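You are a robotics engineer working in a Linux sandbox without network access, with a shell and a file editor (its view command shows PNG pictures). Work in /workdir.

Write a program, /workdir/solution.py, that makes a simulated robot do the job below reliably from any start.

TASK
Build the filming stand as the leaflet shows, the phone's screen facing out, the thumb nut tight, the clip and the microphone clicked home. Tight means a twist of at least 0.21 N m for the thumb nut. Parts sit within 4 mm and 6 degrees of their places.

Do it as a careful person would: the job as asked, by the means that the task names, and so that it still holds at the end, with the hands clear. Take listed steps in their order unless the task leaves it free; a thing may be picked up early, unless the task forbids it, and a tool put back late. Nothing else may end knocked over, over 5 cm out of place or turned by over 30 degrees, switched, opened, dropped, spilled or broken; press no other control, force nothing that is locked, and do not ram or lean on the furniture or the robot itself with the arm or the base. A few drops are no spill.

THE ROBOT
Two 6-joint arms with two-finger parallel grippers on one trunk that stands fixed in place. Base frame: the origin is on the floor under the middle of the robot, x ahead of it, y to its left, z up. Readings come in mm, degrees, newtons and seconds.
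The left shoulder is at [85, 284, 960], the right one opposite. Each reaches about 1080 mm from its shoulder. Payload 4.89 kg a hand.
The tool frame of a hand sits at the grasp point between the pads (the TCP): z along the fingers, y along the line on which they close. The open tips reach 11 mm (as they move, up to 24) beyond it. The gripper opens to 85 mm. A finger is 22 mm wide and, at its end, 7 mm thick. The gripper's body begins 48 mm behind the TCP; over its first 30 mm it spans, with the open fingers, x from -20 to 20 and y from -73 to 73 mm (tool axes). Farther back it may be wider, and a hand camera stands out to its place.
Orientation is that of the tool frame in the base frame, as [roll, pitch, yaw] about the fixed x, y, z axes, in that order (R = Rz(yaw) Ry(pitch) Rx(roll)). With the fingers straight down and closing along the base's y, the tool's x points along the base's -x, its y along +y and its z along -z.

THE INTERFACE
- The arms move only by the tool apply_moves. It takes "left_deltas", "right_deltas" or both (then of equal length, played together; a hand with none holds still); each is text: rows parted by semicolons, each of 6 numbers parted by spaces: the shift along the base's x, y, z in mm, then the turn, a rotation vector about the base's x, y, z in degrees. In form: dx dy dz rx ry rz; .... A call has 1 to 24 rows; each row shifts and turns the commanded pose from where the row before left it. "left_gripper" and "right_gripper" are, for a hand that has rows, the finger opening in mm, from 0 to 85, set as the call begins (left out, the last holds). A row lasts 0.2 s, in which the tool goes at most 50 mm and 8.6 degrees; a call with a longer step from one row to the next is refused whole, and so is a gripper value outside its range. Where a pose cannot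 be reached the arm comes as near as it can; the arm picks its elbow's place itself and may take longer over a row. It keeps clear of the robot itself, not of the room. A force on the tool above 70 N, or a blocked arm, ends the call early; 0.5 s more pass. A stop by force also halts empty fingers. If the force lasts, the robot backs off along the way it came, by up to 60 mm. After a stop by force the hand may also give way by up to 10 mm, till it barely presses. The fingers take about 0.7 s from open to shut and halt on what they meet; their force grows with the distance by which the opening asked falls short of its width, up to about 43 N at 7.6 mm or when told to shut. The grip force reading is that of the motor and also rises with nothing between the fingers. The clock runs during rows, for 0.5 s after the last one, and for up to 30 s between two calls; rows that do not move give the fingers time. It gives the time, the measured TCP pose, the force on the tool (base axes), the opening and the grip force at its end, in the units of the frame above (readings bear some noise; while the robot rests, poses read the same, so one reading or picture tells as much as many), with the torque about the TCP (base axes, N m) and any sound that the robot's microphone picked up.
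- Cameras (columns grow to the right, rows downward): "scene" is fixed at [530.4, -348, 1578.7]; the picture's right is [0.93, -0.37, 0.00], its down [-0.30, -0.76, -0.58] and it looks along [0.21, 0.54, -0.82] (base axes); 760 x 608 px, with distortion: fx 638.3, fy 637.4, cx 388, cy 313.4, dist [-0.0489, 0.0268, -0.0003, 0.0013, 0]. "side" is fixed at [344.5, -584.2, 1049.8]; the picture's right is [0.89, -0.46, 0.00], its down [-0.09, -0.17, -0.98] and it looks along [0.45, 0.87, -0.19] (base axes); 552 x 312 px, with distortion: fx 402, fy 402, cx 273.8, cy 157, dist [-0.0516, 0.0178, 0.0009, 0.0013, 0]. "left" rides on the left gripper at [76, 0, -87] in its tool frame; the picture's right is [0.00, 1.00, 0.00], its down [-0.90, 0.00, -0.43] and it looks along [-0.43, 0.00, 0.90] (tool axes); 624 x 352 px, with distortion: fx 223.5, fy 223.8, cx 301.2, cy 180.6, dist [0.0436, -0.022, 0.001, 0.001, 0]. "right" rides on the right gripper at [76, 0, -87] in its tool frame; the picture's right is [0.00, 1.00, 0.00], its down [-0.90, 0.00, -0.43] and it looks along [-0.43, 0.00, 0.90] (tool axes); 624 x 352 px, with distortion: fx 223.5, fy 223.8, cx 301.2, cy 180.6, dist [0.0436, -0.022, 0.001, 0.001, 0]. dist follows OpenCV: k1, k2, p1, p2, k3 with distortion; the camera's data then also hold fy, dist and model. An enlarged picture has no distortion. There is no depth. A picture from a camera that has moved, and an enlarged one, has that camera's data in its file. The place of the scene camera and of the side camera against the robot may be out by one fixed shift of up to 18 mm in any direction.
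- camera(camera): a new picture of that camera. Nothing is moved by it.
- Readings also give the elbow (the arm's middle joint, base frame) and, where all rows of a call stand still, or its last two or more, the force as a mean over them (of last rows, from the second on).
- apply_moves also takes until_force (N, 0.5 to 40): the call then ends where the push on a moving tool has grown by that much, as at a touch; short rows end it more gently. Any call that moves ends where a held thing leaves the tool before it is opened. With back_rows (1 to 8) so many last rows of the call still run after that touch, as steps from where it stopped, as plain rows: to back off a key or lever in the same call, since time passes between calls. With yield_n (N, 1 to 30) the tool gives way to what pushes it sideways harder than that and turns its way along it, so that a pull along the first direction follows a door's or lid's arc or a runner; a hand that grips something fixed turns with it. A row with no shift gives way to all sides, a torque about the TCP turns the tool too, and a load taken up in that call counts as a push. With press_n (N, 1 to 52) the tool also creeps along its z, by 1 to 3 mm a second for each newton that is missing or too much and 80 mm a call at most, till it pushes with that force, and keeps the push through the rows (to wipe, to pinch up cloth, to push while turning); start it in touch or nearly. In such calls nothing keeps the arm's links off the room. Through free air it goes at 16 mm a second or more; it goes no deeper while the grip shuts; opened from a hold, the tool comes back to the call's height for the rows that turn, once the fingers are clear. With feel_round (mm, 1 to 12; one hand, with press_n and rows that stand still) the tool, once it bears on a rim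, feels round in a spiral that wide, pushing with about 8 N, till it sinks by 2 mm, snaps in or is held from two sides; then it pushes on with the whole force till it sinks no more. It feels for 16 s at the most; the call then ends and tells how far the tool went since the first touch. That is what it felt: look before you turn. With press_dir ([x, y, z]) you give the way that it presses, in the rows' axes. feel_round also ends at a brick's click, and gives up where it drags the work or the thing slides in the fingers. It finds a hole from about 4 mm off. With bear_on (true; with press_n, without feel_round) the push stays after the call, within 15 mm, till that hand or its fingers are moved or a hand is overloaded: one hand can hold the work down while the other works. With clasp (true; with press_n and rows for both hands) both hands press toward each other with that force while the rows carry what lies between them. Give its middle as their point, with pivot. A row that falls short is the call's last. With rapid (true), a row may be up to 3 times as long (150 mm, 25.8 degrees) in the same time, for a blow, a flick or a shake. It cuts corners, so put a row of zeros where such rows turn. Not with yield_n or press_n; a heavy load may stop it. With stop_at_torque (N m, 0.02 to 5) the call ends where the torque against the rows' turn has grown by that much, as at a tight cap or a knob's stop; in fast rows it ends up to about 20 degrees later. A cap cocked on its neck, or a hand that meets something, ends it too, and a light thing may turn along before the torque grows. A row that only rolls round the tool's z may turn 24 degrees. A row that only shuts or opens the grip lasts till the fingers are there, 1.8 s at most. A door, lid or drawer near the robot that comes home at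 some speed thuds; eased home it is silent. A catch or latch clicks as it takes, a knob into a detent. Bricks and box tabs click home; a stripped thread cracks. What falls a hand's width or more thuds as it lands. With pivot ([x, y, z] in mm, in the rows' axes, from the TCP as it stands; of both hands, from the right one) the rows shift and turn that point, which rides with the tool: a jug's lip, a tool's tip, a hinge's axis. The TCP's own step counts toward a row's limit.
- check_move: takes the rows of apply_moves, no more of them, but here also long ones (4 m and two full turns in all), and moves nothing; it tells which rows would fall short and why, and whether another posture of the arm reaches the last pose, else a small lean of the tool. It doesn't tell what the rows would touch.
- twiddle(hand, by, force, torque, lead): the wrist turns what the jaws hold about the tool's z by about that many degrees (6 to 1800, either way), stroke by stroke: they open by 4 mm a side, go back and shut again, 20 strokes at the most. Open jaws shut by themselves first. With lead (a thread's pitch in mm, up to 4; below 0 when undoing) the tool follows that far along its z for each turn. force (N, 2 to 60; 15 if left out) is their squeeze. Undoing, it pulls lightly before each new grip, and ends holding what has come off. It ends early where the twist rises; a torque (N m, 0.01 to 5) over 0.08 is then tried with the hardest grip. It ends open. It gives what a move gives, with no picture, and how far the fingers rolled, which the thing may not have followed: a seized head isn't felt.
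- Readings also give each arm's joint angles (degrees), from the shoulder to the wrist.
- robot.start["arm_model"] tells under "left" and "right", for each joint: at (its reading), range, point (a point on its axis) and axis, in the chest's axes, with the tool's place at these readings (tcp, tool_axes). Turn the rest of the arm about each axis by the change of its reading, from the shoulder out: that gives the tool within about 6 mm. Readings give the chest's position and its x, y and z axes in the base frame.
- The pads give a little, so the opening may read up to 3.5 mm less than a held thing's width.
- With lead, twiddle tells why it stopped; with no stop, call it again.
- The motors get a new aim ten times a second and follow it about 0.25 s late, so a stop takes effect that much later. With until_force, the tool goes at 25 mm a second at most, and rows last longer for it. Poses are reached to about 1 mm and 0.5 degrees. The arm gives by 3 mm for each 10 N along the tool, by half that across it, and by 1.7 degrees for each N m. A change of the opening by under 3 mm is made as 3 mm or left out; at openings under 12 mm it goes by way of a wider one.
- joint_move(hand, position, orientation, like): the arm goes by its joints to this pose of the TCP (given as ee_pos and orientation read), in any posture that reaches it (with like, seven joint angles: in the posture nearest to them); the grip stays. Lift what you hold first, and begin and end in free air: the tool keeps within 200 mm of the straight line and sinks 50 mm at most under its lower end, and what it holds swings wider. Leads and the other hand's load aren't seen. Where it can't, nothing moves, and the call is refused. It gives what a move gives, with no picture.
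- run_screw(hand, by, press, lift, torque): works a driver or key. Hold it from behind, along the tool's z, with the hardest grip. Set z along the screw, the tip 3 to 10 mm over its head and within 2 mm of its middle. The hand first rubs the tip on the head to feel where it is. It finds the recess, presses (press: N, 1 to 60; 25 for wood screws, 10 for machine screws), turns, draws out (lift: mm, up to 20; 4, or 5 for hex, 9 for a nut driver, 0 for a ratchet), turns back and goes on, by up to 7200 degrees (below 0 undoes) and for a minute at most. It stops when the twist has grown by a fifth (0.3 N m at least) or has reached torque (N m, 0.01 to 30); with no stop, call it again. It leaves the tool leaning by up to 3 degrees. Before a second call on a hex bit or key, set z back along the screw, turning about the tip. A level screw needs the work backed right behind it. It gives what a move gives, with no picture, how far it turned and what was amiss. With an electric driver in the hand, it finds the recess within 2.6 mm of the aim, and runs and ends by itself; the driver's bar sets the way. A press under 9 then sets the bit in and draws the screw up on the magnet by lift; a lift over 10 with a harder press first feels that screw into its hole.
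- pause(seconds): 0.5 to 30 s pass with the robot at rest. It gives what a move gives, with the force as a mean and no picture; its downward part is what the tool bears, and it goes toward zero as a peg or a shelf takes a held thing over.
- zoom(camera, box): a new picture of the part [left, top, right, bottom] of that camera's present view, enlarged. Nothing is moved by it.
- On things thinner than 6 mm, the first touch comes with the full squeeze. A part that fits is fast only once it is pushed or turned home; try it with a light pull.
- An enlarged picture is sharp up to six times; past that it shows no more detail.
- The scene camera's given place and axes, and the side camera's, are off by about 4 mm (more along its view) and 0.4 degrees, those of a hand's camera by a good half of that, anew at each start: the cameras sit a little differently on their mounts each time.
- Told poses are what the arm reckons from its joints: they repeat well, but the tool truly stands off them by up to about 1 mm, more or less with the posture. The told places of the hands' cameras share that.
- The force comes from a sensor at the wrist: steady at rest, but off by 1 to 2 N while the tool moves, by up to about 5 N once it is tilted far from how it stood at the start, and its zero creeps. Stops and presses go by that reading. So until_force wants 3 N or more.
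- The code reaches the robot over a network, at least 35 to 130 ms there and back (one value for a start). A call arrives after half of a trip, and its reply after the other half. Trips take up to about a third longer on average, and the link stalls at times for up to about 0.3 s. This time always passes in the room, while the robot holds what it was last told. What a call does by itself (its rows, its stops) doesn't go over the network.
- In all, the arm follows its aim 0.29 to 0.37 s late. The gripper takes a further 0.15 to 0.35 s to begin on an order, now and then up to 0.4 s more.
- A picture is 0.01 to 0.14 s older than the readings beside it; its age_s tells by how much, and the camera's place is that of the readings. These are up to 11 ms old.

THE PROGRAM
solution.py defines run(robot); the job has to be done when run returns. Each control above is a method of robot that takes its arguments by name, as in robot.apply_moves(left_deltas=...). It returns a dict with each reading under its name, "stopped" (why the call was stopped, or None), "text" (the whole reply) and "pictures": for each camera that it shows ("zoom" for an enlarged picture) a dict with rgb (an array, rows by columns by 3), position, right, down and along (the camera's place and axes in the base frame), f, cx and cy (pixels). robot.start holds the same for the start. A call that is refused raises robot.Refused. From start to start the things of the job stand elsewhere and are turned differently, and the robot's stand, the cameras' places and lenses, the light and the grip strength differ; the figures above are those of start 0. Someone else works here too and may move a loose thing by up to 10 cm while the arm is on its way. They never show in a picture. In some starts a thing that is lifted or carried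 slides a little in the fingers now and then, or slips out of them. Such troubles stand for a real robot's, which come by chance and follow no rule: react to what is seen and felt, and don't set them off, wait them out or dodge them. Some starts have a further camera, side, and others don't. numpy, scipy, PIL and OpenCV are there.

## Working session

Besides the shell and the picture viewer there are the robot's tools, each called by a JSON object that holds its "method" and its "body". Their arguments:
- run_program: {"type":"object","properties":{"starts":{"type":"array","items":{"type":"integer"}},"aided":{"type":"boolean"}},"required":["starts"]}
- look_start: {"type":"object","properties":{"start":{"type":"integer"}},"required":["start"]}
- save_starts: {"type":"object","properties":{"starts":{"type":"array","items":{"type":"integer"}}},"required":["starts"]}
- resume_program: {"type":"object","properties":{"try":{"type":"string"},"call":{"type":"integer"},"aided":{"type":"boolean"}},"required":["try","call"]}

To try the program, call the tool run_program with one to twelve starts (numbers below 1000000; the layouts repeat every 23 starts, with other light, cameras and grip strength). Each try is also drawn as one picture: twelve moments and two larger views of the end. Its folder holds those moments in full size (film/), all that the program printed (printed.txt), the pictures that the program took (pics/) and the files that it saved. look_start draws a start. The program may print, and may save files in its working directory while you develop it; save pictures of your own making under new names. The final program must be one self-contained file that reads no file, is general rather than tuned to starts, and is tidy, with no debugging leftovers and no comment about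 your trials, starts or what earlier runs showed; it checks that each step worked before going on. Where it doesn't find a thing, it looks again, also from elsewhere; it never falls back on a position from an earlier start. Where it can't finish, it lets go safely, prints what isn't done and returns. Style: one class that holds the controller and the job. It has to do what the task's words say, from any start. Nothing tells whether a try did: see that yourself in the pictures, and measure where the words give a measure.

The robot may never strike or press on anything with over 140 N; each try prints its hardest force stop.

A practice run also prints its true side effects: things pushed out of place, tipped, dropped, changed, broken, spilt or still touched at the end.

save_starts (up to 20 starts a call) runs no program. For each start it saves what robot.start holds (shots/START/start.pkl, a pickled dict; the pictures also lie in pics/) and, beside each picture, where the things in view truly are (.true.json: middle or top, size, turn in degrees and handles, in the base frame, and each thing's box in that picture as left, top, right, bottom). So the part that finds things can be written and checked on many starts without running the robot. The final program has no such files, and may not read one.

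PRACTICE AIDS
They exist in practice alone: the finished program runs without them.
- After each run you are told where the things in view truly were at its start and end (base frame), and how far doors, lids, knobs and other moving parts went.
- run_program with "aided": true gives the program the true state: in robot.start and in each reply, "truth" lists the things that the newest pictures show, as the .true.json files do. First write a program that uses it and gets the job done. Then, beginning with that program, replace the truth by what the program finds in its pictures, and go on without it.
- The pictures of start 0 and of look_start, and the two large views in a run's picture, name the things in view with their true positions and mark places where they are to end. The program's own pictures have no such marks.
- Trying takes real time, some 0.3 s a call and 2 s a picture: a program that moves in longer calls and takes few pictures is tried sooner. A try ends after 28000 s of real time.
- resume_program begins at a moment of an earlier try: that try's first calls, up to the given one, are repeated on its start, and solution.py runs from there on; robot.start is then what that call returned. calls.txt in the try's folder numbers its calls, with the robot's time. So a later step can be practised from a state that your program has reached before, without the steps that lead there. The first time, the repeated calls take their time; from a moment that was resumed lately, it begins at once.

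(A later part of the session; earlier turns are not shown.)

```bash
cd /workdir && python dev/make.py final && wc -l solution.py && awk 'length>120' solution.py | wc -l && grep -n -E "open\(|pickle|truth|\.json|np\.load|imread|imwrite|print\(|import |os\.|sys\." solution.py; cat src/a_head.py src/b_shape.py src/c_parts.py
```

```text
2512 solution.py
0
7:from itertools import islice, product
8:from types import SimpleNamespace
10:import cv2
11:import numpy as np
12:from scipy.ndimage import binary_opening
13:from scipy.spatial import ConvexHull
14:from scipy.spatial.transform import Rotation
2392:            print(f'The {name} is in its seat, but it is not sure to be fully home.')
2506:            print(f'Stopped: {trouble}. Not mounted:', ', '.join(name for name in SEATS if name not in self.mounted))
"""Builds the filming stand of the leaflet with a two-armed robot.

Parts are found by fitting edge models to camera pictures. Every grasp and path is
planned against a model of the room, and every step is measured before the next one.
Units are millimetres, degrees and newtons; poses are 4x4 matrices.
"""
from itertools import islice, product
from types import SimpleNamespace

import cv2
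import numpy as np
from scipy.ndimage import binary_opening
from scipy.spatial import ConvexHull
from scipy.spatial.transform import Rotation


# ---------------------------------------------------------------- rigid motions

def turn(axis, degrees):
    """Pose (or stack of poses) that turns about the x, y or z axis."""
    i, j = {'x': (1, 2), 'y': (2, 0), 'z': (0, 1)}[axis]
    c, s = np.cos(np.radians(degrees)), np.sin(np.radians(degrees))
    pose = np.tile(np.eye(4), np.shape(degrees) + (1, 1))
    pose[..., i, i], pose[..., i, j], pose[..., j, i], pose[..., j, j] = c, -s, s, c
    return pose


def shift(x=0.0, y=0.0, z=0.0):
    origin = np.stack(np.broadcast_arrays(x, y, z), -1)
    return frame(np.eye(3), origin)


def frame(rotation, origin):
    pose = np.tile(np.eye(4), np.shape(origin)[:-1] + (1, 1))
    pose[..., :3, :3], pose[..., :3, 3] = rotation, origin
    return pose


def inverse(pose):
    back = pose[..., :3, :3].swapaxes(-1, -2)
    return frame(back, -(back @ pose[..., :3, 3:])[..., 0])


def place(pose, points):
    """Points moved by a pose, or by each of a stack of poses."""
    origin = pose[:3, 3] if pose.ndim == 2 else pose[..., None, :3, 3]
    return np.asarray(points, float) @ pose[..., :3, :3].swapaxes(-1, -2) + origin


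def from_twist(twist):
    """Pose (or stack of poses) from a shift and a rotation vector."""
    return frame(Rotation.from_rotvec(twist[..., 3:], degrees=True).as_matrix(), twist[..., :3])


def to_twist(pose):
    return np.r_[pose[:3, 3], Rotation.from_matrix(pose[:3, :3]).as_rotvec(degrees=True)]


def rigid(pose):
    """A pose rid of rounding errors."""
    return from_twist(to_twist(pose))


def pose_step(start, end):
    """Shift and turn, along and about the robot's axes, from one pose to another."""
    return to_twist(frame(end[:3, :3] @ start[:3, :3].T, end[:3, 3] - start[:3, 3]))


def apply_step(pose, step):
    return frame(from_twist(step)[:3, :3] @ pose[:3, :3], pose[:3, 3] + step[:3])


def pose_distance(start, end, lever):
    """How far two poses are apart, a degree counting as lever millimetres."""
    return np.linalg.norm(pose_step(start, end) * np.repeat([1, lever], 3))


def strides(points):
    """The distances from each of some points to the next."""
    return np.linalg.norm(np.diff(points, axis=0), axis=1)


def heading(pose):
    return np.degrees(np.arctan2(pose[..., 1, 0], pose[..., 0, 0]))


def lean(pose):
    """Angle between a pose's z axis and the vertical."""
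    return np.degrees(np.arccos(np.clip(pose[..., 2, 2], -1, 1)))


def unit(vectors):
    return vectors / (np.linalg.norm(vectors, axis=-1, keepdims=True) + 1e-12)


# ---------------------------------------------------------------- solid models

def outline(width, depth, z, radius=0.0, steps=4):
    """Corner points of a level rectangle with rounded corners."""
    angles = np.linspace(0, np.pi / 2, steps + 1)
    x = width / 2 - radius + radius * np.cos(angles)
    y = depth / 2 - radius + radius * np.sin(angles)
    return np.vstack([np.c_[a * x, b * y, 0 * x + z] for a, b in product((-1, 1), repeat=2)])


def block(width, depth, low, high, x=0.0, y=0.0, radius=0.0, chamfer=0.0):
    """Upright prism, optionally with rounded corners and a chamfered top."""
    rings = [outline(width, depth, z, radius) for z in (low, high - chamfer)]
    rings.append(outline(width - 2 * chamfer, depth - 2 * chamfer, high, max(radius - chamfer, 0)))
    return np.vstack(rings) + [x, y, 0]


def pillow(width, depth, low, high, radius, y=0.0):
    """Box with all its edges rounded."""
    rings = []
    for angle in np.linspace(0, np.pi / 2, 5):
        inset, rise = radius * (1 - np.cos(angle)), radius * (1 - np.sin(angle))
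        rings += [outline(width - 2 * inset, depth - 2 * inset, z, radius - inset)
                  for z in (low + rise, high - rise)]
    return np.vstack(rings) + [0, y, 0]


def lathe(*profile, x=0.0):
    """Solid of revolution through (diameter, height) pairs."""
    return np.vstack([outline(d, d, z, d / 2, steps=8) for d, z in profile]) + [x, 0, 0]


def convex(points):
    """Face planes and edges (two ends, two face normals) of the hull of some points."""
    hull = ConvexHull(np.unique(np.round(points, 6), axis=0))
    edges = []
    for face, neighbours in enumerate(hull.neighbors):
        for corner, other in enumerate(neighbours):
            normals = hull.equations[[face, other], :3]
            if other > face and normals[0] @ normals[1] < 0.9999:
                edges.append([*hull.points[np.delete(hull.simplices[face], corner)], *normals])
    return SimpleNamespace(planes=np.unique(np.round(hull.equations, 4), axis=0),
                           edges=np.array(edges), corners=hull.points[hull.vertices])


def depth_inside(solid, points):
    return -(points @ solid.planes[:, :3].T + solid.planes[:, 3]).max(1)


def contains(bodies, points):
    inside = np.zeros(len(points), bool)
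    for solid, hole in bodies:
        inside |= (depth_inside(solid, points) > 0) & (hole is None or depth_inside(hole, points) < 0)
    return inside


def edge_samples(solid, spacing):
    """Rows of (point, tangent, one normal, the other normal, length) along all edges."""
    rows = []
    for start, end, one, other in solid.edges:
        length = np.linalg.norm(end - start)
        count = int(np.ceil(length / spacing))
        rows += [[*start + (end - start) * (i + 0.5) / count, *(end - start) / length,
                  *one, *other, length / count] for i in range(count)]
    return np.array(rows)


def model(*pieces, spacing=2.0):
    """Edge model of a union of convex pieces; a pair of pieces is a solid and its hole."""
    bodies = [(convex(p[0]), convex(p[1])) if isinstance(p, tuple) else (convex(p), None)
              for p in pieces]
    rows = np.vstack([edge_samples(s, spacing) for body in bodies for s in body if s is not None])
    point, tangent, one, other = (rows[:, i:i + 3] for i in (0, 3, 6, 9))
    sharp = (one * other).sum(1) < np.cos(np.radians(24))
    # An edge is real unless the material around it is solid, empty or one flat face.
    middle, across = unit(one + other), unit(one - other)
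    ring = np.array([contains(bodies, point + 0.2 * (np.cos(a) * middle + np.sin(a) * across))
                     for a in np.radians(np.arange(3, 360, 15))])
    filled = ring.sum(0)
    real = (filled > 0) & (filled < len(ring)) & (~sharp | (2 * filled != len(ring)))
    corners = np.vstack([solid.corners for solid, _ in bodies])
    return SimpleNamespace(
        bodies=bodies, point=point[real], tangent=tangent[real], one=one[real], other=other[real],
        sharp=sharp[real], weight=rows[real, 12] / spacing, corners=corners, templates={},
        middle=(corners.min(0) + corners.max(0)) / 2, half=np.ptp(corners, axis=0) / 2,
        boxes=np.array([rounded_box(solid.corners) for solid, _ in bodies]))


def rounded_box(corners):
    """Middle, half sizes and radius of the upright edges of the box around some points."""
    middle, half = (corners.min(0) + corners.max(0)) / 2, np.ptp(corners, axis=0) / 2
    gap = half[:2].sum() - np.abs(corners - middle)[:, :2].sum(1).max()
    return np.r_[middle, half, min(gap / (2 - np.sqrt(2)), *half[:2])]


def crossing(solid, points, rays, grow):
    """Distances along the rays at which they enter and leave a convex solid."""
    gap = points @ solid.planes[:, :3].T + solid.planes[:, 3] - grow
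    rate = rays @ solid.planes[:, :3].T + 1e-9
    distance = -gap / rate
    return (np.where(rate < 0, distance, 0).max(1).clip(0), np.where(rate > 0, distance, 1e9).min(1))


def hidden(shape, points, eye, grow=-0.05):
    """Which points the shape hides from the eye, all given in the shape's frame."""
    rays = unit(eye - points)
    near = np.linalg.norm(np.cross(shape.middle - points, rays), axis=1) < np.linalg.norm(shape.half) + 1
    points, rays, blocked = points[near], rays[near], np.zeros(len(points), bool)
    for solid, hole in shape.bodies if near.any() else ():
        enter, leave = crossing(solid, points, rays, grow)
        through = leave > enter
        if hole is not None:
            first, last = crossing(hole, points, rays, 0.02)
            through &= (enter < first) | (leave > last)
        blocked[near] |= through
    return blocked


def visible(shape, eye):
    """Indices of the edge samples that show from the eye, given in the shape's frame."""
    rays = eye - shape.point
    rim = (rays * shape.one).sum(1) * (rays * shape.other).sum(1) < 0
    index = np.flatnonzero(shape.sharp | rim)
    return index[~hidden(shape, shape.point[index], eye)]


def box_gaps(boxes, points):
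    """Signed distance of each point from the nearest of some rounded boxes."""
    if len(points) * len(boxes) > 20000:
        return np.concatenate([box_gaps(boxes, half) for half in np.array_split(points, 2)])
    beyond = np.abs(points[:, None] - boxes[:, :3]) - boxes[:, 3:6]
    x, y, z = beyond[..., 0] + boxes[:, 6], beyond[..., 1] + boxes[:, 6], beyond[..., 2]
    side = np.hypot(x.clip(0), y.clip(0)) + np.maximum(x, y).clip(None, 0) - boxes[:, 6]
    return (np.hypot(side.clip(0), z.clip(0)) + np.maximum(side, z).clip(None, 0)).min(1)


def clearance(centres, radii, things, far=30.0):
    """Least gap, up to far, between each set of balls and a list of (shape, pose)."""
    gaps, radii = np.full(centres.shape[:-1], far), np.broadcast_to(radii, centres.shape[:-1])
    flat = centres.reshape(-1, 3)
    low, high = flat.min(0, initial=1e6) - radii.max(initial=0), flat.max(0, initial=-1e6) + radii.max(initial=0)
    for shape, pose in things:
        middle, half = place(pose, shape.middle), np.abs(pose[:3, :3]) @ shape.half + far
        if (middle + half > low).all() and (middle - half < high).all():
            local = place(inverse(pose), flat).reshape(centres.shape)
            beyond = np.abs(local - shape.middle) - shape.half
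            near = np.maximum(np.maximum(beyond[..., 0], beyond[..., 1]), beyond[..., 2]) < radii + far
            gaps[near] = np.minimum(gaps[near], box_gaps(shape.boxes, local[near]) - radii[near])
    return gaps.min(-1)


def obstacle(boxes):
    """A shape that is only to be kept clear of, from rows of rounded boxes."""
    low, high = (boxes[:, :3] - boxes[:, 3:6]).min(0), (boxes[:, :3] + boxes[:, 3:6]).max(0)
    return SimpleNamespace(boxes=boxes, middle=(low + high) / 2, half=(high - low) / 2)


def spread_out(points, count):
    """Indices of some points that cover them all evenly."""
    chosen, distance = [], np.full(len(points), np.inf)
    for _ in range(count):
        chosen.append(distance.argmax())
        distance = np.minimum(distance, np.linalg.norm(points - points[chosen[-1]], axis=1))
    return np.array(chosen)


# ---------------------------------------------------------------- the parts
# Each part stands on z = 0 the way it is mounted, its length along x and its front toward -y.

def wall(x, y, z, bevel=None):
    """Box between pairs of limits; bevel = (axis, end, width, height) cuts a lead-in at its top."""
    corners = np.array(list(product(x, y, z)), float)
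    if bevel is None:
        return corners
    axis, end, width, height = bevel
    limits = (x, y)[axis]
    cut = (corners[:, axis] == limits[end]) & (corners[:, 2] == z[1])
    lower, inner = corners[cut] - [0, 0, height], corners[cut].copy()
    inner[:, axis] += width * np.sign(limits[1 - end] - limits[end])
    return np.vstack([corners[~cut], lower, inner])


def both_ends(*pieces):
    return [piece * [side, 1, 1] for piece in pieces for side in (1, -1)]


SHAPES = {
    'base': model(
        block(160, 125, 2.1, 16, radius=18),
        (block(99.3, 29.4, 16, 33.5, y=-36, radius=3), block(94.1, 24.1, 16, 33.5, y=-36)),
        block(21.7, 14.7, 16, 70.9, y=30, chamfer=1.3), spacing=3),
    'bank': model(pillow(91.85, 21.7, 0, 60, 4)),
    'pole': model(
        block(39.7, 31.7, 0, 57, radius=4.4), block(31.9, 24, 57, 119.9, radius=3),
        block(23.7, 11.8, 119.9, 131.4, chamfer=1.35), lathe((7.85, 131.4), (7.85, 141.4), (6, 144))),
    'bar': model(
        (block(265.6, 29.7, 0, 11.9, y=24.6, radius=9), block(24.8, 12.3, 0, 11.9, y=24.6)),
        np.vstack([block(32, 21, 0, 11.9, y=-28.8, radius=8), block(32, 2, 0, 11.9, y=8.75)]),
        block(20, 8.7, 11.9, 28, y=-23.4, chamfer=1.0),
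        block(19.5, 10, 11.9, 28, x=114, y=24.6, chamfer=1.0),
        lathe((6, 11.9), (6, 31), (3.5, 34), x=-114) + [0, 24.6, 0], spacing=2.5),
    'nut': model((lathe((31.7, 5.3), (31.7, 17)), lathe((9.3, 5.3), (9.3, 17))),
                 lathe((26, 0), (26, 5.3)), spacing=1.5),
    'cradle': model(
        block(40, 28, 0, 17.5, radius=4), block(156, 16.8, 17.5, 23.4), block(31.5, 7.7, 17.5, 94.5, y=9.5),
        block(17.8, 7, 94.5, 108.2, y=9.5, chamfer=1),
        *both_ends(wall((74.3, 78), (-8.4, 8.4), (23.4, 47.5), (0, 0, 2, 3)),
                   wall((64.7, 74.3), (-8.4, -4.65), (23.4, 47.5), (1, 1, 2, 3)),
                   wall((64.7, 74.3), (4.65, 8.4), (23.4, 47.5), (1, 0, 2, 3)))),
    'phone': model(pillow(147, 7.4, 0, 70.7, 3)),
    'clip': model(
        (block(27.8, 15.9, 0, 15.6, y=5.5, radius=3), block(18.9, 8.4, 0, 15.6, y=5.5)),
        pillow(27.8, 11.6, 0, 11.6, 1.8, y=-7.65), spacing=1.5),
    'light': model(
        block(50, 44, 0, 18, y=-0.7, radius=4), block(76, 55, 18, 21.1),
        np.vstack([block(71.7, 18.4, 21.1, 67.6, y=-8.55), block(66, 12.6, 67.6, 73.3, y=-8.55)]),
        (block(46.2, 27, 21.1, 43.6, y=14.1), block(39.1, 21.1, 21.1, 43.6, y=14.1)),
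        *both_ends(wall((32.75, 38), (-27.5, -17.75), (21.1, 57.7), (0, 0, 3.3, 6)),
                   wall((26.85, 32.75), (-27.5, -22.4), (21.1, 57.7), (1, 1, 3.3, 6)))),
    'battery': model(pillow(38, 19.6, 0, 55.7, 3)),
    'filter': model(pillow(64.2, 2.7, 0, 61.85, 0.7)),
    'mic': model(lathe((27.7, 0), (27.7, 11.7)), lathe((18, 11.7), (18, 57.7)),
                 lathe((17.1, 57.7), (17.1, 79.9), (12.2, 83.7))),
    'foam': model(lathe((36, 0), (36, 29), (35.2, 33.5), (33, 38), (29.2, 41.8), (24, 44.7), (17, 46.3), (8, 47))),
    'rest': model(
        wall((-60, 60), (-35, 35), (0, 6)), wall((-60, 60), (-35, -25), (6, 22)),
        wall((-60, 60), (-15, 17), (6, 22)), wall((-60, 60), (22, 35), (6, 22)), spacing=3),
    'leaflet': model(wall((-210, 210), (0, 2), (0, 299)), spacing=8),
    'table': model(wall((-670, 670), (-355, 355), (-1, 0)), spacing=10),
}
```

```bash
cd /workdir && cat src/e_arm.py src/f_find.py
```

```text
# ---------------------------------------------------------------- the arms
# The right arm is described; the left one is its mirror image.

HANDS = ('left', 'right')
OTHER = {'left': 'right', 'right': 'left'}
SIDE = {'left': np.diag([1.0, -1, 1, 1]), 'right': np.eye(4)}
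ARM_FOOT = np.array([60.0, -420, 960])
JOINT_RANGE = np.array([[-150, -60, 10, -55, 22, -168], [150, 100, 157, 262, 158, 168]])
FLANGE = frame([[-1, 0, 0], [0, 0, 1], [0, 1, 0]], (0, 0, 0))
DOWN = turn('y', 180)
HAND_CAMERA = shift(76, 0, -87) @ turn('y', -25.5) @ turn('z', 90)


def link_frames(joints):
    """Frames of the right arm's upper arm, forearm, two wrist links and tool."""
    q = np.moveaxis(np.asarray(joints, float), -1, 0)
    upper = shift(*ARM_FOOT) @ turn('z', q[0]) @ turn('y', q[1])
    fore = upper @ shift(z=425) @ turn('y', q[2])
    wrist = fore @ shift(0, 134, 392) @ turn('y', -q[3])
    neck = wrist @ shift(100) @ turn('x', -q[4]) @ FLANGE
    return upper, fore, wrist, neck, neck @ turn('z', q[5]) @ shift(z=242)


def tool_pose(hand, joints):
    return SIDE[hand] @ link_frames(joints)[-1] @ SIDE[hand]


def joints_for(hand, poses):
    """Joint angles of the elbow-up posture; NaN where a pose is out of the arm's range."""
    poses = SIDE[hand] @ poses @ SIDE[hand]
    wrist = poses[..., :3, 3] - 242 * poses[..., :3, 2] - ARM_FOOT
    radius = np.hypot(wrist[..., 0], wrist[..., 1])
    pan = np.degrees(np.arctan2(wrist[..., 1], wrist[..., 0]) - np.arcsin(134 / radius.clip(135)))
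    local = turn('z', -pan) @ poses
    yaw = np.degrees(np.arccos(local[..., 1, 2].clip(-1, 1)))
    pitch = np.degrees(np.arctan2(-local[..., 0, 2], -local[..., 2, 2]))
    roll = heading(inverse(turn('y', pitch) @ turn('x', -yaw) @ FLANGE) @ local)
    out = np.sqrt((radius ** 2 - 134 ** 2).clip(0)) - 100 * np.cos(np.radians(pitch))
    up = wrist[..., 2] + 100 * np.sin(np.radians(pitch))
    bend = np.arccos(((out ** 2 + up ** 2 - 425 ** 2 - 392 ** 2) / (2 * 425 * 392)).clip(-1, 1))
    lift = np.degrees(np.arctan2(out, up) - np.arctan2(392 * np.sin(bend), 425 + 392 * np.cos(bend)))
    joints = np.stack([pan, lift, np.degrees(bend), lift + np.degrees(bend) - pitch, yaw, roll], -1)
    valid = ((joints > JOINT_RANGE[0]) & (joints < JOINT_RANGE[1])).all(-1) & (radius > 200)
    return np.where(valid[..., None], joints, np.nan)


def beads(start, end, radius, count):
    """Rows of (x, y, z, radius): balls along a line."""
    return np.c_[np.linspace(start, end, count), np.full(count, radius)]


LINK_BALLS = (
    np.vstack([beads((0, 0, 0), (0, 160, 0), 66, 3), beads((0, 138, 70), (0, 138, 360), 52, 6),
               beads((0, 160, 425), (0, -5, 425), 66, 4)]),
    np.vstack([beads((0, 7, 70), (0, 7, 340), 46, 6), beads((0, -24, 392), (0, 70, 392), 45, 4)]),
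    beads((-28, 0, 0), (50, 0, 0), 45, 3),
    beads((0, 0, -26), (0, 0, 130), 42, 7))


def tip_reach(width):
    """How far the fingertips reach beyond the tool's origin at an opening."""
    return 24.2 - 57.3 + np.sqrt(57.3 ** 2 - (width / 2 - 5.5) ** 2)


def hand_balls(width):
    """Balls that fill the fingers, their links and the camera, in the tool's frame."""
    y, tip = width / 2, tip_reach(width)
    knuckle = (55 + 7 * width / 85, -63 - 24 * width / 85)
    finger = [beads((-7.6, y + 3.5, tip - 3.5), (7.6, y + 3.5, tip - 3.5), 3.5, 4),
              beads((-6, y + 10, tip - 10), (6, y + 10, tip - 10), 4, 3)]
    for x in (-1, 1):
        finger += [beads((7.6 * x, y + 3.5, tip - 11), (7.6 * x, y + 3.5, tip - 34), 3.5, 4),
                   beads((4 * x, y + 7.5, tip - 19), (4 * x, y + 7.5, tip - 31), 7, 2),
                   beads((6 * x, y + 15, tip - 46), (6 * x, y + 25, tip - 50), 8, 2),
                   beads((4 * x, y + 27, tip - 60), (4 * x, *knuckle), 9, 3),
                   beads((12 * x, y + 7.7, tip - 44), (12 * x, 13, -77), 7.5, 5)]
    finger = np.vstack(finger)
    return np.vstack([finger, finger * [1, -1, 1, 1], beads((0, -24, -76), (0, 24, -76), 21, 2),
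                      beads((0, -10, -64), (0, 10, -64), 17, 2), beads((14, -13, -57), (14, 13, -57), 7, 3),
                      beads((-42, -7, -95), (-42, 7, -95), 20, 2),
                      [[52, 0, -110, 12], [80, 0, -96, 24]]])


def arm_balls(hand, joints, tool_balls):
    """Centres (per posture) and radii of the balls of a whole arm, the tool's coming last."""
    groups = (*LINK_BALLS, tool_balls * [1, SIDE[hand][1, 1], 1, 1])
    centres = [place(link, balls[:, :3]) for link, balls in zip(link_frames(joints), groups)]
    return np.concatenate(centres, -2) * np.diag(SIDE[hand])[:3], np.vstack(groups)[:, 3]


# ---------------------------------------------------------------- finding things

TABLE_HEIGHT = 740.0
# The least share of a model's edges that a picture has to bear out.
SUPPORTED = 0.35
# Ranges of hue, saturation and brightness, the table's colour counting as white.
PALE, DARK = ((-140, 220), (0, 0.25), (0.45, 9)), ((-140, 220), (0, 0.25), (0, 0.72))
COLOURS = {
    'base': DARK, 'cradle': DARK, 'mic': DARK, 'pole': PALE, 'leaflet': PALE,
    'light': ((-140, 220), (0, 0.7), (0.2, 9)),
    'bar': ((-140, -50), (0.04, 0.25), (0.3, 9)), 'bank': ((-35, 26), (0.15, 0.8), (0.3, 9)),
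    'nut': ((12, 36), (0.6, 9), (0, 9)), 'clip': ((61, 110), (0.24, 9), (0, 9)),
    'foam': ((-75, -35), (0.3, 9), (0, 9)), 'battery': ((135, 190), (0.25, 9), (0, 0.85)),
    'filter': ((38, 62), (0.55, 9), (0, 9)), 'rest': ((42, 72), (0.15, 0.85), (0, 9)),
    'phone': [((-140, 220), (0, 0.35), (0, 0.58)), ((-140, -90), (0.2, 0.8), (0, 9))]}
# Points inside each thing at which its colour is looked for; the first one leads the search.
CORES = {
    'base': [(0, 0, 9), (60, 40, 9), (-60, 40, 9), (60, -40, 9), (-60, -40, 9)],
    'bank': [(0, 0, 30), (32, 0, 30), (-32, 0, 30)], 'pole': [(0, 0, 60), (0, 0, 20), (0, 0, 105)],
    'bar': [(0, 0, 6), (50, 25, 6), (-50, 25, 6), (95, 25, 6), (-95, 25, 6)],
    'nut': [(0, 0, 9), (10, 0, 12), (-10, 0, 12), (0, 10, 12), (0, -10, 12)],
    'cradle': [(0, 0, 15), (0, 9.5, 55), (0, 9.5, 90), (50, 0, 20), (-50, 0, 20)],
    'phone': [(0, 0, 35), (45, 0, 45), (-45, 0, 25)], 'clip': [(0, -3, 7), (8, -8, 7), (-8, -8, 7)],
    'light': [(0, 0, 20), (0, -8, 62)], 'battery': [(0, 0, 25), (0, 0, 12), (0, 0, 45)],
    'filter': [(0, 0, 40), (22, 0, 50), (-22, 0, 50)], 'mic': [(0, 0, 35), (0, 0, 7), (0, 0, 50)],
    'foam': [(0, 0, 22), (0, 0, 36)], 'leaflet': [(0, 0, 130), (100, 0, 280), (190, 0, 280)],
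    'rest': [(0, 0, 14), (45, 29, 14), (-45, 29, 14), (45, -30, 14), (-45, -30, 14)]}
# The turn about z after which a thing looks the same; 0 for round things.
PERIODS = {name: 360 for name in CORES} | {'nut': 0, 'mic': 0, 'foam': 0} | dict.fromkeys(
    ('bank', 'pole', 'battery', 'filter'), 180)


def grid(xs, ys, z=0.0):
    return np.stack(np.broadcast_arrays(xs[None, :], ys[:, None], z), -1)


def mesh(xs, ys, z=0.0):
    """The points of a grid as a list."""
    return grid(xs, ys, z).reshape(-1, 3)


def patch(middle):
    """Points on the table top round a spot."""
    return mesh(np.linspace(-130, 130, 5) + middle[0], np.linspace(-130, 130, 5) + middle[1], TABLE_HEIGHT)


def top_view(view, points):
    """For a grid of points: which way the light grows there (x, y; of length up to 1), and whether they show."""
    light = np.log(tone_at(view, project(view, points)[0]).min(2) + 20)
    slope = np.stack(np.gradient(cv2.GaussianBlur(light, (0, 0), 1.5))[::-1], -1)
    slope /= np.linalg.norm(slope, axis=-1, keepdims=True) + 0.025
    seen = cv2.erode(in_sight(view, points).astype(np.uint8), np.ones((7, 7)))
    return np.dstack([slope * seen[..., None], seen]).astype(np.float32)


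def outline_scores(top, angle, length, depth):
    """Per cell of a turned top view, how well it shows a bright rectangle of these half sides round that cell."""
    warp = cv2.getRotationMatrix2D((len(top) / 2,) * 2, angle, 1)
    turned = cv2.warpAffine(top, warp, top.shape[:2])
    scores = 0
    for direction, axis, offset, side in (warp[0], 1, length, (1, 2 * depth)), (warp[1], 0, depth, (2 * length, 1)):
        for sign in 1, -1:
            edges = turned @ np.r_[sign * direction[:2], -0.3].astype(np.float32)
            scores += np.roll(cv2.boxFilter(edges, -1, side, normalize=False), sign * offset, axis)
    return scores


def find_table(fixed, views, cell=6.0):
    """Pose of the table top, by the view of the fixed camera, which may be off its place, and some others."""
    axis = np.arange(-2100, 2100, cell)
    points = grid(axis, axis, TABLE_HEIGHT)
    tops = top_view(fixed, points), sum(top_view(view, points) for view in views)
    sides = (SHAPES['table'].corners.max(0)[:2] / cell).round().astype(int)
    found = []
    for angle in np.arange(-180, 0, 1.0):
        rough, exact = (outline_scores(top, angle, *sides) for top in tops)
        scores = exact + 0.2 * rough + 0.8 * cv2.dilate(rough, np.ones((11, 11)))
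        row, column = np.unravel_index(scores.argmax(), scores.shape)
        found.append((scores.max(), turn('z', angle) @ shift(axis[column], axis[row], TABLE_HEIGHT)))
    return max(found, key=lambda result: result[0])[1]


def table_white(view, table):
    """The colour of the table top in a view."""
    points = place(table, mesh(np.arange(-650, 650, 20), np.arange(-340, 340, 20)))
    points = points[in_sight(view, points)]
    return np.median(tone_at(view, project(view, points)[0]), axis=0) if len(points) > 200 else None


def colour_at(view, pixels):
    """Hue, saturation and brightness against the table's colour."""
    red, green, blue = np.moveaxis(tone_at(view, pixels) / view.white + 0.08, -1, 0)
    mean, x, y = (red + green + blue) / 3, red - green, (red + green) / 2 - blue
    return np.stack([(np.degrees(np.arctan2(y, x)) + 140) % 360 - 140, np.hypot(x, y) / mean, mean - 0.08], -1)


def has_colour(name, view, pixels):
    colour, ranges = colour_at(view, pixels)[..., None, :], np.reshape(COLOURS[name], (-1, 3, 2))
    return ((colour >= ranges[..., 0]) & (colour <= ranges[..., 1])).all(-1).any(-1)


def edge_field(tone):
    """Per pixel, the strength (0 to 255) of the edge through it and twice the angle of its normal."""
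    xx, xy, yy, level = np.zeros((4, *tone.shape[:2]), np.float32)
    for channel in cv2.split(tone):
        dx, dy = (cv2.Sobel(channel, cv2.CV_32F, i, 1 - i, scale=1 / 800) for i in (1, 0))
        xx += dx * dx
        xy += dx * dy
        yy += dy * dy
        level += channel
    contrast = np.sqrt((xx + yy) / 3) / (level / 300 + 25)
    strength = contrast ** 2 / (contrast ** 2 + (0.012 + 2 * np.median(contrast[::2, ::2])) ** 2)
    strength *= 255 * (contrast / (cv2.dilate(contrast, np.ones((3, 3))) + 1e-9)) ** 2
    return strength, np.arctan2(2 * xy, xx - yy)


def edge_map(view, scale, tolerance):
    """Strength of the edges of eight directions near each pixel, and the map's pixels per picture pixel.

    scale: the picture's pixels per millimetre; tolerance: how near (mm) an edge has to be.
    """
    shrink = min(1.0, 0.7 ** np.round(np.log(scale * tolerance / 2.5) / -np.log(0.7)))
    size = 2 * int(np.clip(round(scale * shrink * tolerance), 1, 4)) + 1
    if (shrink, size) not in view.maps:
        strength, angle = edge_field(cv2.resize(view.tone, None, fx=shrink, fy=shrink, interpolation=cv2.INTER_AREA))
        disc = cv2.getStructuringElement(cv2.MORPH_ELLIPSE, (size, size))
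        layers = (strength * np.cos(angle - np.float32(i * np.pi / 4)).clip(0) ** 2 for i in range(8))
        layers = [cv2.resize(cv2.dilate(layer.astype(np.uint8), disc), None, fx=0.5, fy=0.5) for layer in layers]
        view.maps = dict(list(view.maps.items())[-3:])
        view.maps[shrink, size] = cv2.merge([cv2.addWeighted(layers[i], 1, layers[i - 4], -0.35, 0) for i in range(8)])
    return view.maps[shrink, size], shrink / 2


def edge_templates(shape, eyes, count=48):
    """For each eye (in the shape's frame): rows of (point, tangent) spread over the edges in sight."""
    rays = unit(eyes - shape.middle)
    keys = (np.round(np.degrees(np.arccos(rays[:, 2])) / 15) * 100
            + np.round(np.degrees(np.arctan2(rays[:, 1], rays[:, 0])) / 15) % 24).astype(int)
    keys, index = np.unique(keys, return_inverse=True)
    for key in set(keys) - set(shape.templates):
        ray = (turn('z', 15 * (key % 100) + 0.5) @ turn('y', 15 * (key // 100) + 0.5))[:3, 2]
        rows = visible(shape, shape.middle + 500 * ray)
        length = np.cumsum(shape.weight[rows] * np.linalg.norm(np.cross(shape.tangent[rows], ray), axis=1))
        rows = rows[np.searchsorted(length, (np.arange(count) + 0.5) / count * length[-1])]
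        shape.templates[key] = np.c_[shape.point[rows], shape.tangent[rows]].astype(np.float32)
    return np.array([shape.templates[key] for key in keys])[index]


def open_depth(view, name):
    """Per pixel, the depth up to which neither the robot nor another known thing is in the way."""
    depths, (right, down, along, height) = view.cover.astype(np.float32), view.camera[2]
    for other, pose in without(view.things, name).items():
        for solid, _ in SHAPES[other].bodies:
            corners = place(pose, solid.corners)
            pixels, depth = project(view, corners)
            low, high = (limit.clip(0, view.size).astype(int) for limit in (pixels.min(0), pixels.max(0) + 2))
            if depth.min() > 20 and (high > low).all():
                part = depths[low[1]:high[1], low[0]:high[0]]
                mask = cv2.fillConvexPoly(np.zeros(part.shape, np.uint8), contour(pixels - low), 1) > 0
                x, y = ((np.arange(low[i], high[i]) - view.centre[i]) / view.f for i in (0, 1))
                above = (corners[:, 2].max() + 3 - height) / np.minimum(right * x + down * y[:, None] + along, -0.05)
                before = max(depth.min() - 15, 0.6 * depth.max())
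                np.minimum(part, np.clip(above, before, max(before, depth.max())), out=part, where=mask)
    depths[[0, -1]] = depths[:, [0, -1]] = 0
    return depths


def view_evidence(name, poses, view, depths, tolerance):
    """For each pose: how well a view bears it out (0 to 1), and how much that view counts."""
    in_camera = (inverse(view.camera) @ poses).astype(np.float32)
    rows = edge_templates(SHAPES[name], inverse(in_camera)[:, :3, 3])
    back = in_camera[:, :3, :3].swapaxes(1, 2)
    points, tangents = rows[..., :3] @ back + in_camera[:, None, :3, 3], rows[..., 3:] @ back
    depth = np.maximum(points[..., 2], 1)
    flat = points[..., :2] / depth[..., None]
    along = tangents[..., :2] - flat * tangents[..., 2:]
    direction = (np.arctan2(along[..., 1], along[..., 0]) * (8 / np.pi) + 12.5).astype(int) % 8
    pixels = (view.centre + view.f * flat).astype(np.float32)
    seen = depth < sample(depths, pixels)
    if not seen.any():
        return np.zeros(len(poses)), np.zeros(len(poses))
    scale = view.f / np.median(depth[seen][::7])
    layers, shrink = edge_map(view, scale, tolerance)
    column, row = (((pixels[..., i] + 0.5) * shrink).clip(0, layers.shape[1 - i] - 1).astype(int) for i in (0, 1))
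    edges = (layers[row, column, direction] * seen).sum(1) / (255 * seen.sum(1).clip(1))
    pixels, depth = project(view, place(poses, CORES[name]))
    shown = depth < sample(depths, pixels)
    colour = ((has_colour(name, view, pixels) & shown).sum(1) + 0.25) / (shown.sum(1) + 0.5)
    return edges * (0.3 + 0.7 * np.minimum(1.4 * colour, 1)), seen.mean(1) ** 2 * min(scale, 2.0)


def evidence(name, poses, views, tolerance=1.5, keep=None):
    """How well the views bear out each pose of a thing, and how much of it they show.

    With keep, poses that fall behind are dropped view by view, down to that many.
    """
    total, weight, alive = np.zeros(len(poses)), np.zeros(len(poses)), np.arange(len(poses))
    for view in views:
        depths = open_depth(view, name)
        for part in np.array_split(alive, len(alive) // 2000 + 1):
            score, share = view_evidence(name, poses[part], view, depths, tolerance)
            total[part] += score * share
            weight[part] += share
        if keep and len(alive) > keep:
            outlook, judged = total[alive] / (weight[alive] + 0.01), weight[alive] > 0.3
            if judged.any():
                alive = alive[~judged | (outlook >= min(np.quantile(outlook[judged], 0.6), 0.35))]
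    scores = np.zeros(len(poses))
    scores[alive] = total[alive] / (weight[alive] + 0.15)
    return scores, weight


def resting_poses(name):
    """The ways in which a part can lie on z = 0; the way it is mounted comes first if it can stand so."""
    shape, period = SHAPES[name], PERIODS[name]
    corners = shape.corners - np.average(shape.boxes[:, :3], axis=0, weights=shape.boxes[:, 3:6].prod(1))
    downs, poses = [], []
    for down in sorted(convex(corners).planes[:, :3], key=lambda normal: normal[2]):
        if period == 0:
            down = np.array([np.hypot(*down[:2]), 0, down[2]])
        axis = unit(np.cross(down, (0, 0, -1)) + (0, 1e-9, 0))
        pose = from_twist(np.r_[0, 0, 0, axis * np.degrees(np.arccos(np.clip(-down[2], -1, 1)))])
        around = np.arange(90, 450, 30 if period else 180)
        tipped = turn('z', around) @ turn('x', 5) @ turn('z', -around) @ pose
        stable = place(tipped, corners)[..., 2].min(1).max() < place(pose, corners)[:, 2].min()
        twins = (down, down * [-1, -1, 1]) if period == 180 else (down,)
        if stable and all(twin @ other < 0.96 for twin in twins for other in downs):
            downs.append(down)
            poses.append(shift(z=-place(pose, shape.corners)[:, 2].min()) @ pose)
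    return poses


RESTING = {name: resting_poses(name) for name in CORES if name != 'leaflet'}


def table_poses(name, resting, spots, views, cell):
    """Poses of a thing at those spots (x, y) where the views show its colour and some edges."""
    core = place(resting, CORES[name][0])
    points = np.c_[spots, np.full(len(spots), TABLE_HEIGHT + core[2])]
    votes, weight = np.zeros(len(spots)), np.zeros(len(spots))
    for view in views:
        pixels, depth = project(view, points)
        seen = depth < sample(open_depth(view, name), pixels)
        if seen.any():
            scale = view.f / np.median(depth[seen])
            nearby = pixels[:, None] + 4 * scale * np.array([(0, 0), (1, 0), (-1, 0), (0, 1), (0, -1)])
            layers, shrink = edge_map(view, scale, cell)
            busy = cv2.dilate(layers.max(2), np.ones((int(24 * scale * shrink) + 1,) * 2)) > 110
            votes += seen * has_colour(name, view, nearby).any(1) * (0.5 + 0.5 * sample(busy, pixels * shrink))
            weight += seen
    share = votes / (weight + 0.1)
    best = np.argsort(-share)[:8000]
    best = best[share[best] > 0.55]
    upright = lean(resting) < 1 or lean(resting) > 179
    period = PERIODS[name] if upright else 360
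    radius = np.linalg.norm(place(resting, SHAPES[name].corners)[:, :2] - core[:2], axis=1).max()
    yaws = np.arange(0, max(period, 1), min(np.degrees(1.4 * cell / radius), 15))
    turned = turn('z', yaws) @ shift(*-core) @ resting
    return np.matmul(shift(*points[best].T[:, :, None]), turned, dtype=np.float32).reshape(-1, 4, 4)


LEVEL = np.array([4, 4, 0.1, 0.05, 0.05, 6])
TIPPED = np.array([4, 4, 1, 1.5, 1.5, 6])
PROPPED = np.array([4, 4, 4, 5, 5, 6])
SLOTTED = np.array([3, 3, 0.2, 2, 0.05, 1.5])
# The parts that stand in the rest, and how far from its middle their slots are.
SLOTS = {'phone': -20.0, 'filter': 19.5}
# Where (x, z) the phone's back has its lenses and the battery's faces have their print.
MARKS = {'phone': (np.linspace(-64, -26, 14), np.linspace(43, 61, 7)),
         'battery': (np.linspace(-13, 13, 27), np.linspace(38, 46, 9))}
# How things are laid out, if not simply upright on the table.
AS_LAID_OUT = {'leaflet': [shift(z=3) @ turn('x', -29.5)], 'mic': RESTING['mic'][:2], 'phone': [], 'filter': []}
# Shaky ways to stand in which a part may be left by a fall.
ON_EDGE = {'phone': [np.eye(4)]}


def slotted(name, pose):
    return name in SLOTS and abs(pose[2, 1]) < 0.35


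def play(name, pose):
    """How far a loose thing may be off a pose found for it."""
    if slotted(name, pose):
        return SLOTTED
    return TIPPED if lean(pose) > 1 else LEVEL


def front_runners(name, poses, views, cell, count):
    """Those of some rough poses that the views bear out best, no two of them alike."""
    corners = SHAPES[name].corners
    scores = evidence(name, poses, views, 0.8 * cell, keep=12000)[0]
    order = np.argsort(-scores)[:50 * count]
    order = order[scores[order] >= 0.75 * scores.max()]
    marks = place(poses[order], corners[spread_out(corners, 6)])
    chosen, free = [], np.ones(len(order), bool)
    while free.any() and len(chosen) < count:
        chosen.append(free.argmax())
        free &= np.linalg.norm(marks - marks[chosen[-1]], axis=-1).max(1) > 2.2 * cell
    return poses[order[chosen]].astype(float)


def best_pose(name, poses, views, spread, cell, mounts=None, pivot=None):
    """The pose near one of some rough ones that the views bear out best, and its score."""
    if not len(poses):
        return None, 0.0
    found = [guess(name, pose, spread, views, pivot) for pose in front_runners(name, poses, views, cell, 6)]
    for item in found:
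        fit([item], mounts, reach=cell)
    poses = np.array([item.pose for item in found])
    scores, shown = evidence(name, poses, views, 0.5 * cell)
    scores += np.array([item.support for item in found]) * shown / (shown + 0.2)
    return poses[scores.argmax()], scores.max() / 2


def propped_pose(name, poses, views, mounts=None):
    """Like best_pose, for a thing that may lean on others: it is shaken into place in ever smaller steps."""
    shape, chance = SHAPES[name], np.random.default_rng(0)
    middle, corners = shift(*shape.middle), shape.corners[spread_out(shape.corners, 24)]
    angles = np.degrees(1 / np.hypot(np.roll(shape.half, 1), np.roll(shape.half, 2)))
    for step in (7, 6, 5, 4, 3, 2.5, 2) if len(poses) else ():
        best = front_runners(name, poses, views, step / 2 + 2, 16)
        shakes = from_twist(step * chance.normal(0, 1, (4000 // len(best), 6)) * np.r_[0.6, 0.6, 0.6, angles])
        poses = np.vstack([best, (best[:, None] @ middle @ shakes @ inverse(middle)).reshape(-1, 4, 4)])
        poses = shift(z=(TABLE_HEIGHT - place(poses, corners)[..., 2].min(1)).clip(0)) @ poses
    return best_pose(name, poses, views, PROPPED, 3.0, mounts)


def likeliest(name, expected, others, spread, views, pivot, mounts, shape=None):
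    """A guess at an expected pose, unless the views plainly speak for one near some others."""
    kept, rival = (guess(name, pose, spread, views, pivot, shape)
                   for pose in (expected, best_pose(name, others, views, spread, 3.0, mounts, pivot)[0]))
    for item in kept, rival:
        fit([item], mounts, reach=3)
    plain = rival.support > kept.support + 0.04 + 6 / (kept.seen + 10)
    return guess(name, rival.pose if plain else expected, spread, views, pivot, shape)


def refuted(item):
    """Whether the views show enough of a guess's place to tell that the thing isn't there."""
    return item.seen > 40 and item.support < SUPPORTED


def slot_poses(name, rest, alongs, acrosses, tips, on_end):
    """Poses of a flat part that stands in the rest; the phone may also stand on end."""
    rolls = (0, 90, -90) if on_end and name == 'phone' else (0,)
    along, across, tipped, facing, roll = np.array(list(product(alongs, acrosses, tips, (0, 180), rolls)), float).T
    middle, half = SHAPES[name].middle, SHAPES[name].half
    return (rest @ shift(along, across, 6) @ turn('x', tipped) @ turn('z', facing)
            @ shift(z=np.where(roll, half[0], half[2])) @ turn('y', roll) @ shift(*-middle))


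def flipped(name, pose, axis, angle=180):
    """A pose turned about an axis through the part's middle."""
    middle = shift(*SHAPES[name].middle)
    return pose @ middle @ turn(axis, angle) @ inverse(middle)


def face_colours(name, pose, view, xs, zs):
    """How squarely a view faces a part's front (below 0: its back), and the colours of a grid on that face."""
    eye = view.camera[:3, 3]
    facing = -unit(place(inverse(pose), eye) - SHAPES[name].middle)[1]
    points = place(pose, mesh(xs, zs, -SHAPES[name].half[1] * np.sign(facing))[:, [0, 2, 1]])
    seen = in_sight(view, points) & unblocked(points, eye, without(view.things, name))
    if abs(facing) < 0.35 or seen.mean() < 0.3:
        return 0.0, np.ones((1, 3))
    return facing * seen.mean(), tone_at(view, project(view, points[seen])[0]) / view.white


def screen_votes(pose, view):
    """From 1, where a view plainly shows the phone's screen to be in front, to -1 for its blue back."""
    facing, colours = face_colours('phone', pose, view, np.linspace(-66, 66, 12), np.linspace(30, 63, 5))
    return facing * np.clip(1 - np.percentile(colours[:, 2] - colours[:, 0], 80) / 0.03, -1, 1)


def top_votes(name, pose, view):
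    """From 1, where a view plainly shows a part's mark at the end where it belongs, to -1 for the other end."""
    (facing, here), (other, there) = (face_colours(name, end, view, *MARKS[name])
                                      for end in (pose, flipped(name, pose, 'y')))
    if name == 'phone' and facing > 0:
        return 0.0
    here, there = (np.ptp(np.percentile(np.log(colours[:, 0] + 0.05), (10, 90))) for colours in (here, there))
    return min(abs(facing), abs(other)) * np.clip((here - there) / 0.25, -1, 1)


def camera_shift(view, names):
    """The sideways shift of a view's camera that lays some known things onto their images."""
    steps = np.arange(-27.0, 28, 1.5)
    shifts = shift(*mesh(steps, steps).T)
    total = 0
    for name in names:
        poses = view.camera @ inverse(shifts) @ inverse(view.camera) @ view.things[name]
        total += evidence(name, poses, [view], 2.5)[0] * np.linalg.norm(SHAPES[name].half) ** 0.5
    return shifts[np.argmax(total)]


def find_clutter(views, table, cell=10.0):
    """Boxes (table frame) around whatever else stands on the table: what all views show as not bare."""
    heights = np.arange(8, 150, 12.0)
    local = np.stack([grid(np.arange(-650, 651, cell), np.arange(-340, 341, cell), z) for z in heights])
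    points = place(table, local.reshape(-1, 3))
    taken, bare = np.zeros(len(points)), np.zeros(len(points))
    for view in views:
        pixels, depth = project(view, points)
        eye = place(inverse(table), view.camera[:3, 3])
        behind = eye + (local - eye) * eye[2] / (eye[2] - local[..., 2:])
        on_table = (np.abs(behind[..., :2]) < SHAPES['table'].half[:2] - 15).all(-1).ravel()
        seen = on_table & (sample(open_depth(view, None), pixels) > depth + 300)
        _, saturation, brightness = colour_at(view, pixels).T
        plain = (saturation < 0.15) & (brightness > 0.5)
        taken += seen & ~plain
        bare += seen & plain
    taken, bare = taken.reshape(local.shape[:3]), bare.reshape(local.shape[:3])
    filled = (taken >= 2) & (bare <= 0.2 * taken)
    # Glare can make a flat thing look bare from one side.
    filled[0] |= binary_opening(taken[0] >= bare[0].clip(1), np.ones((4, 4)))
    tops = (filled * (heights[:, None, None] + 12)).max(0) * filled[:4].any(0)
    count, labels = cv2.connectedComponents((tops > 0).astype(np.uint8))
    clutter = []
    for label in range(1, count):
        middles, half = local[0][labels == label], tops[labels == label] / 2
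        if filled[:, labels == label].sum() >= 25:
            sizes = np.full((len(half), 2), cell)
            clutter.append(obstacle(np.c_[middles[:, :2], half, sizes, half, sizes[:, 0]]))
    return clutter
```

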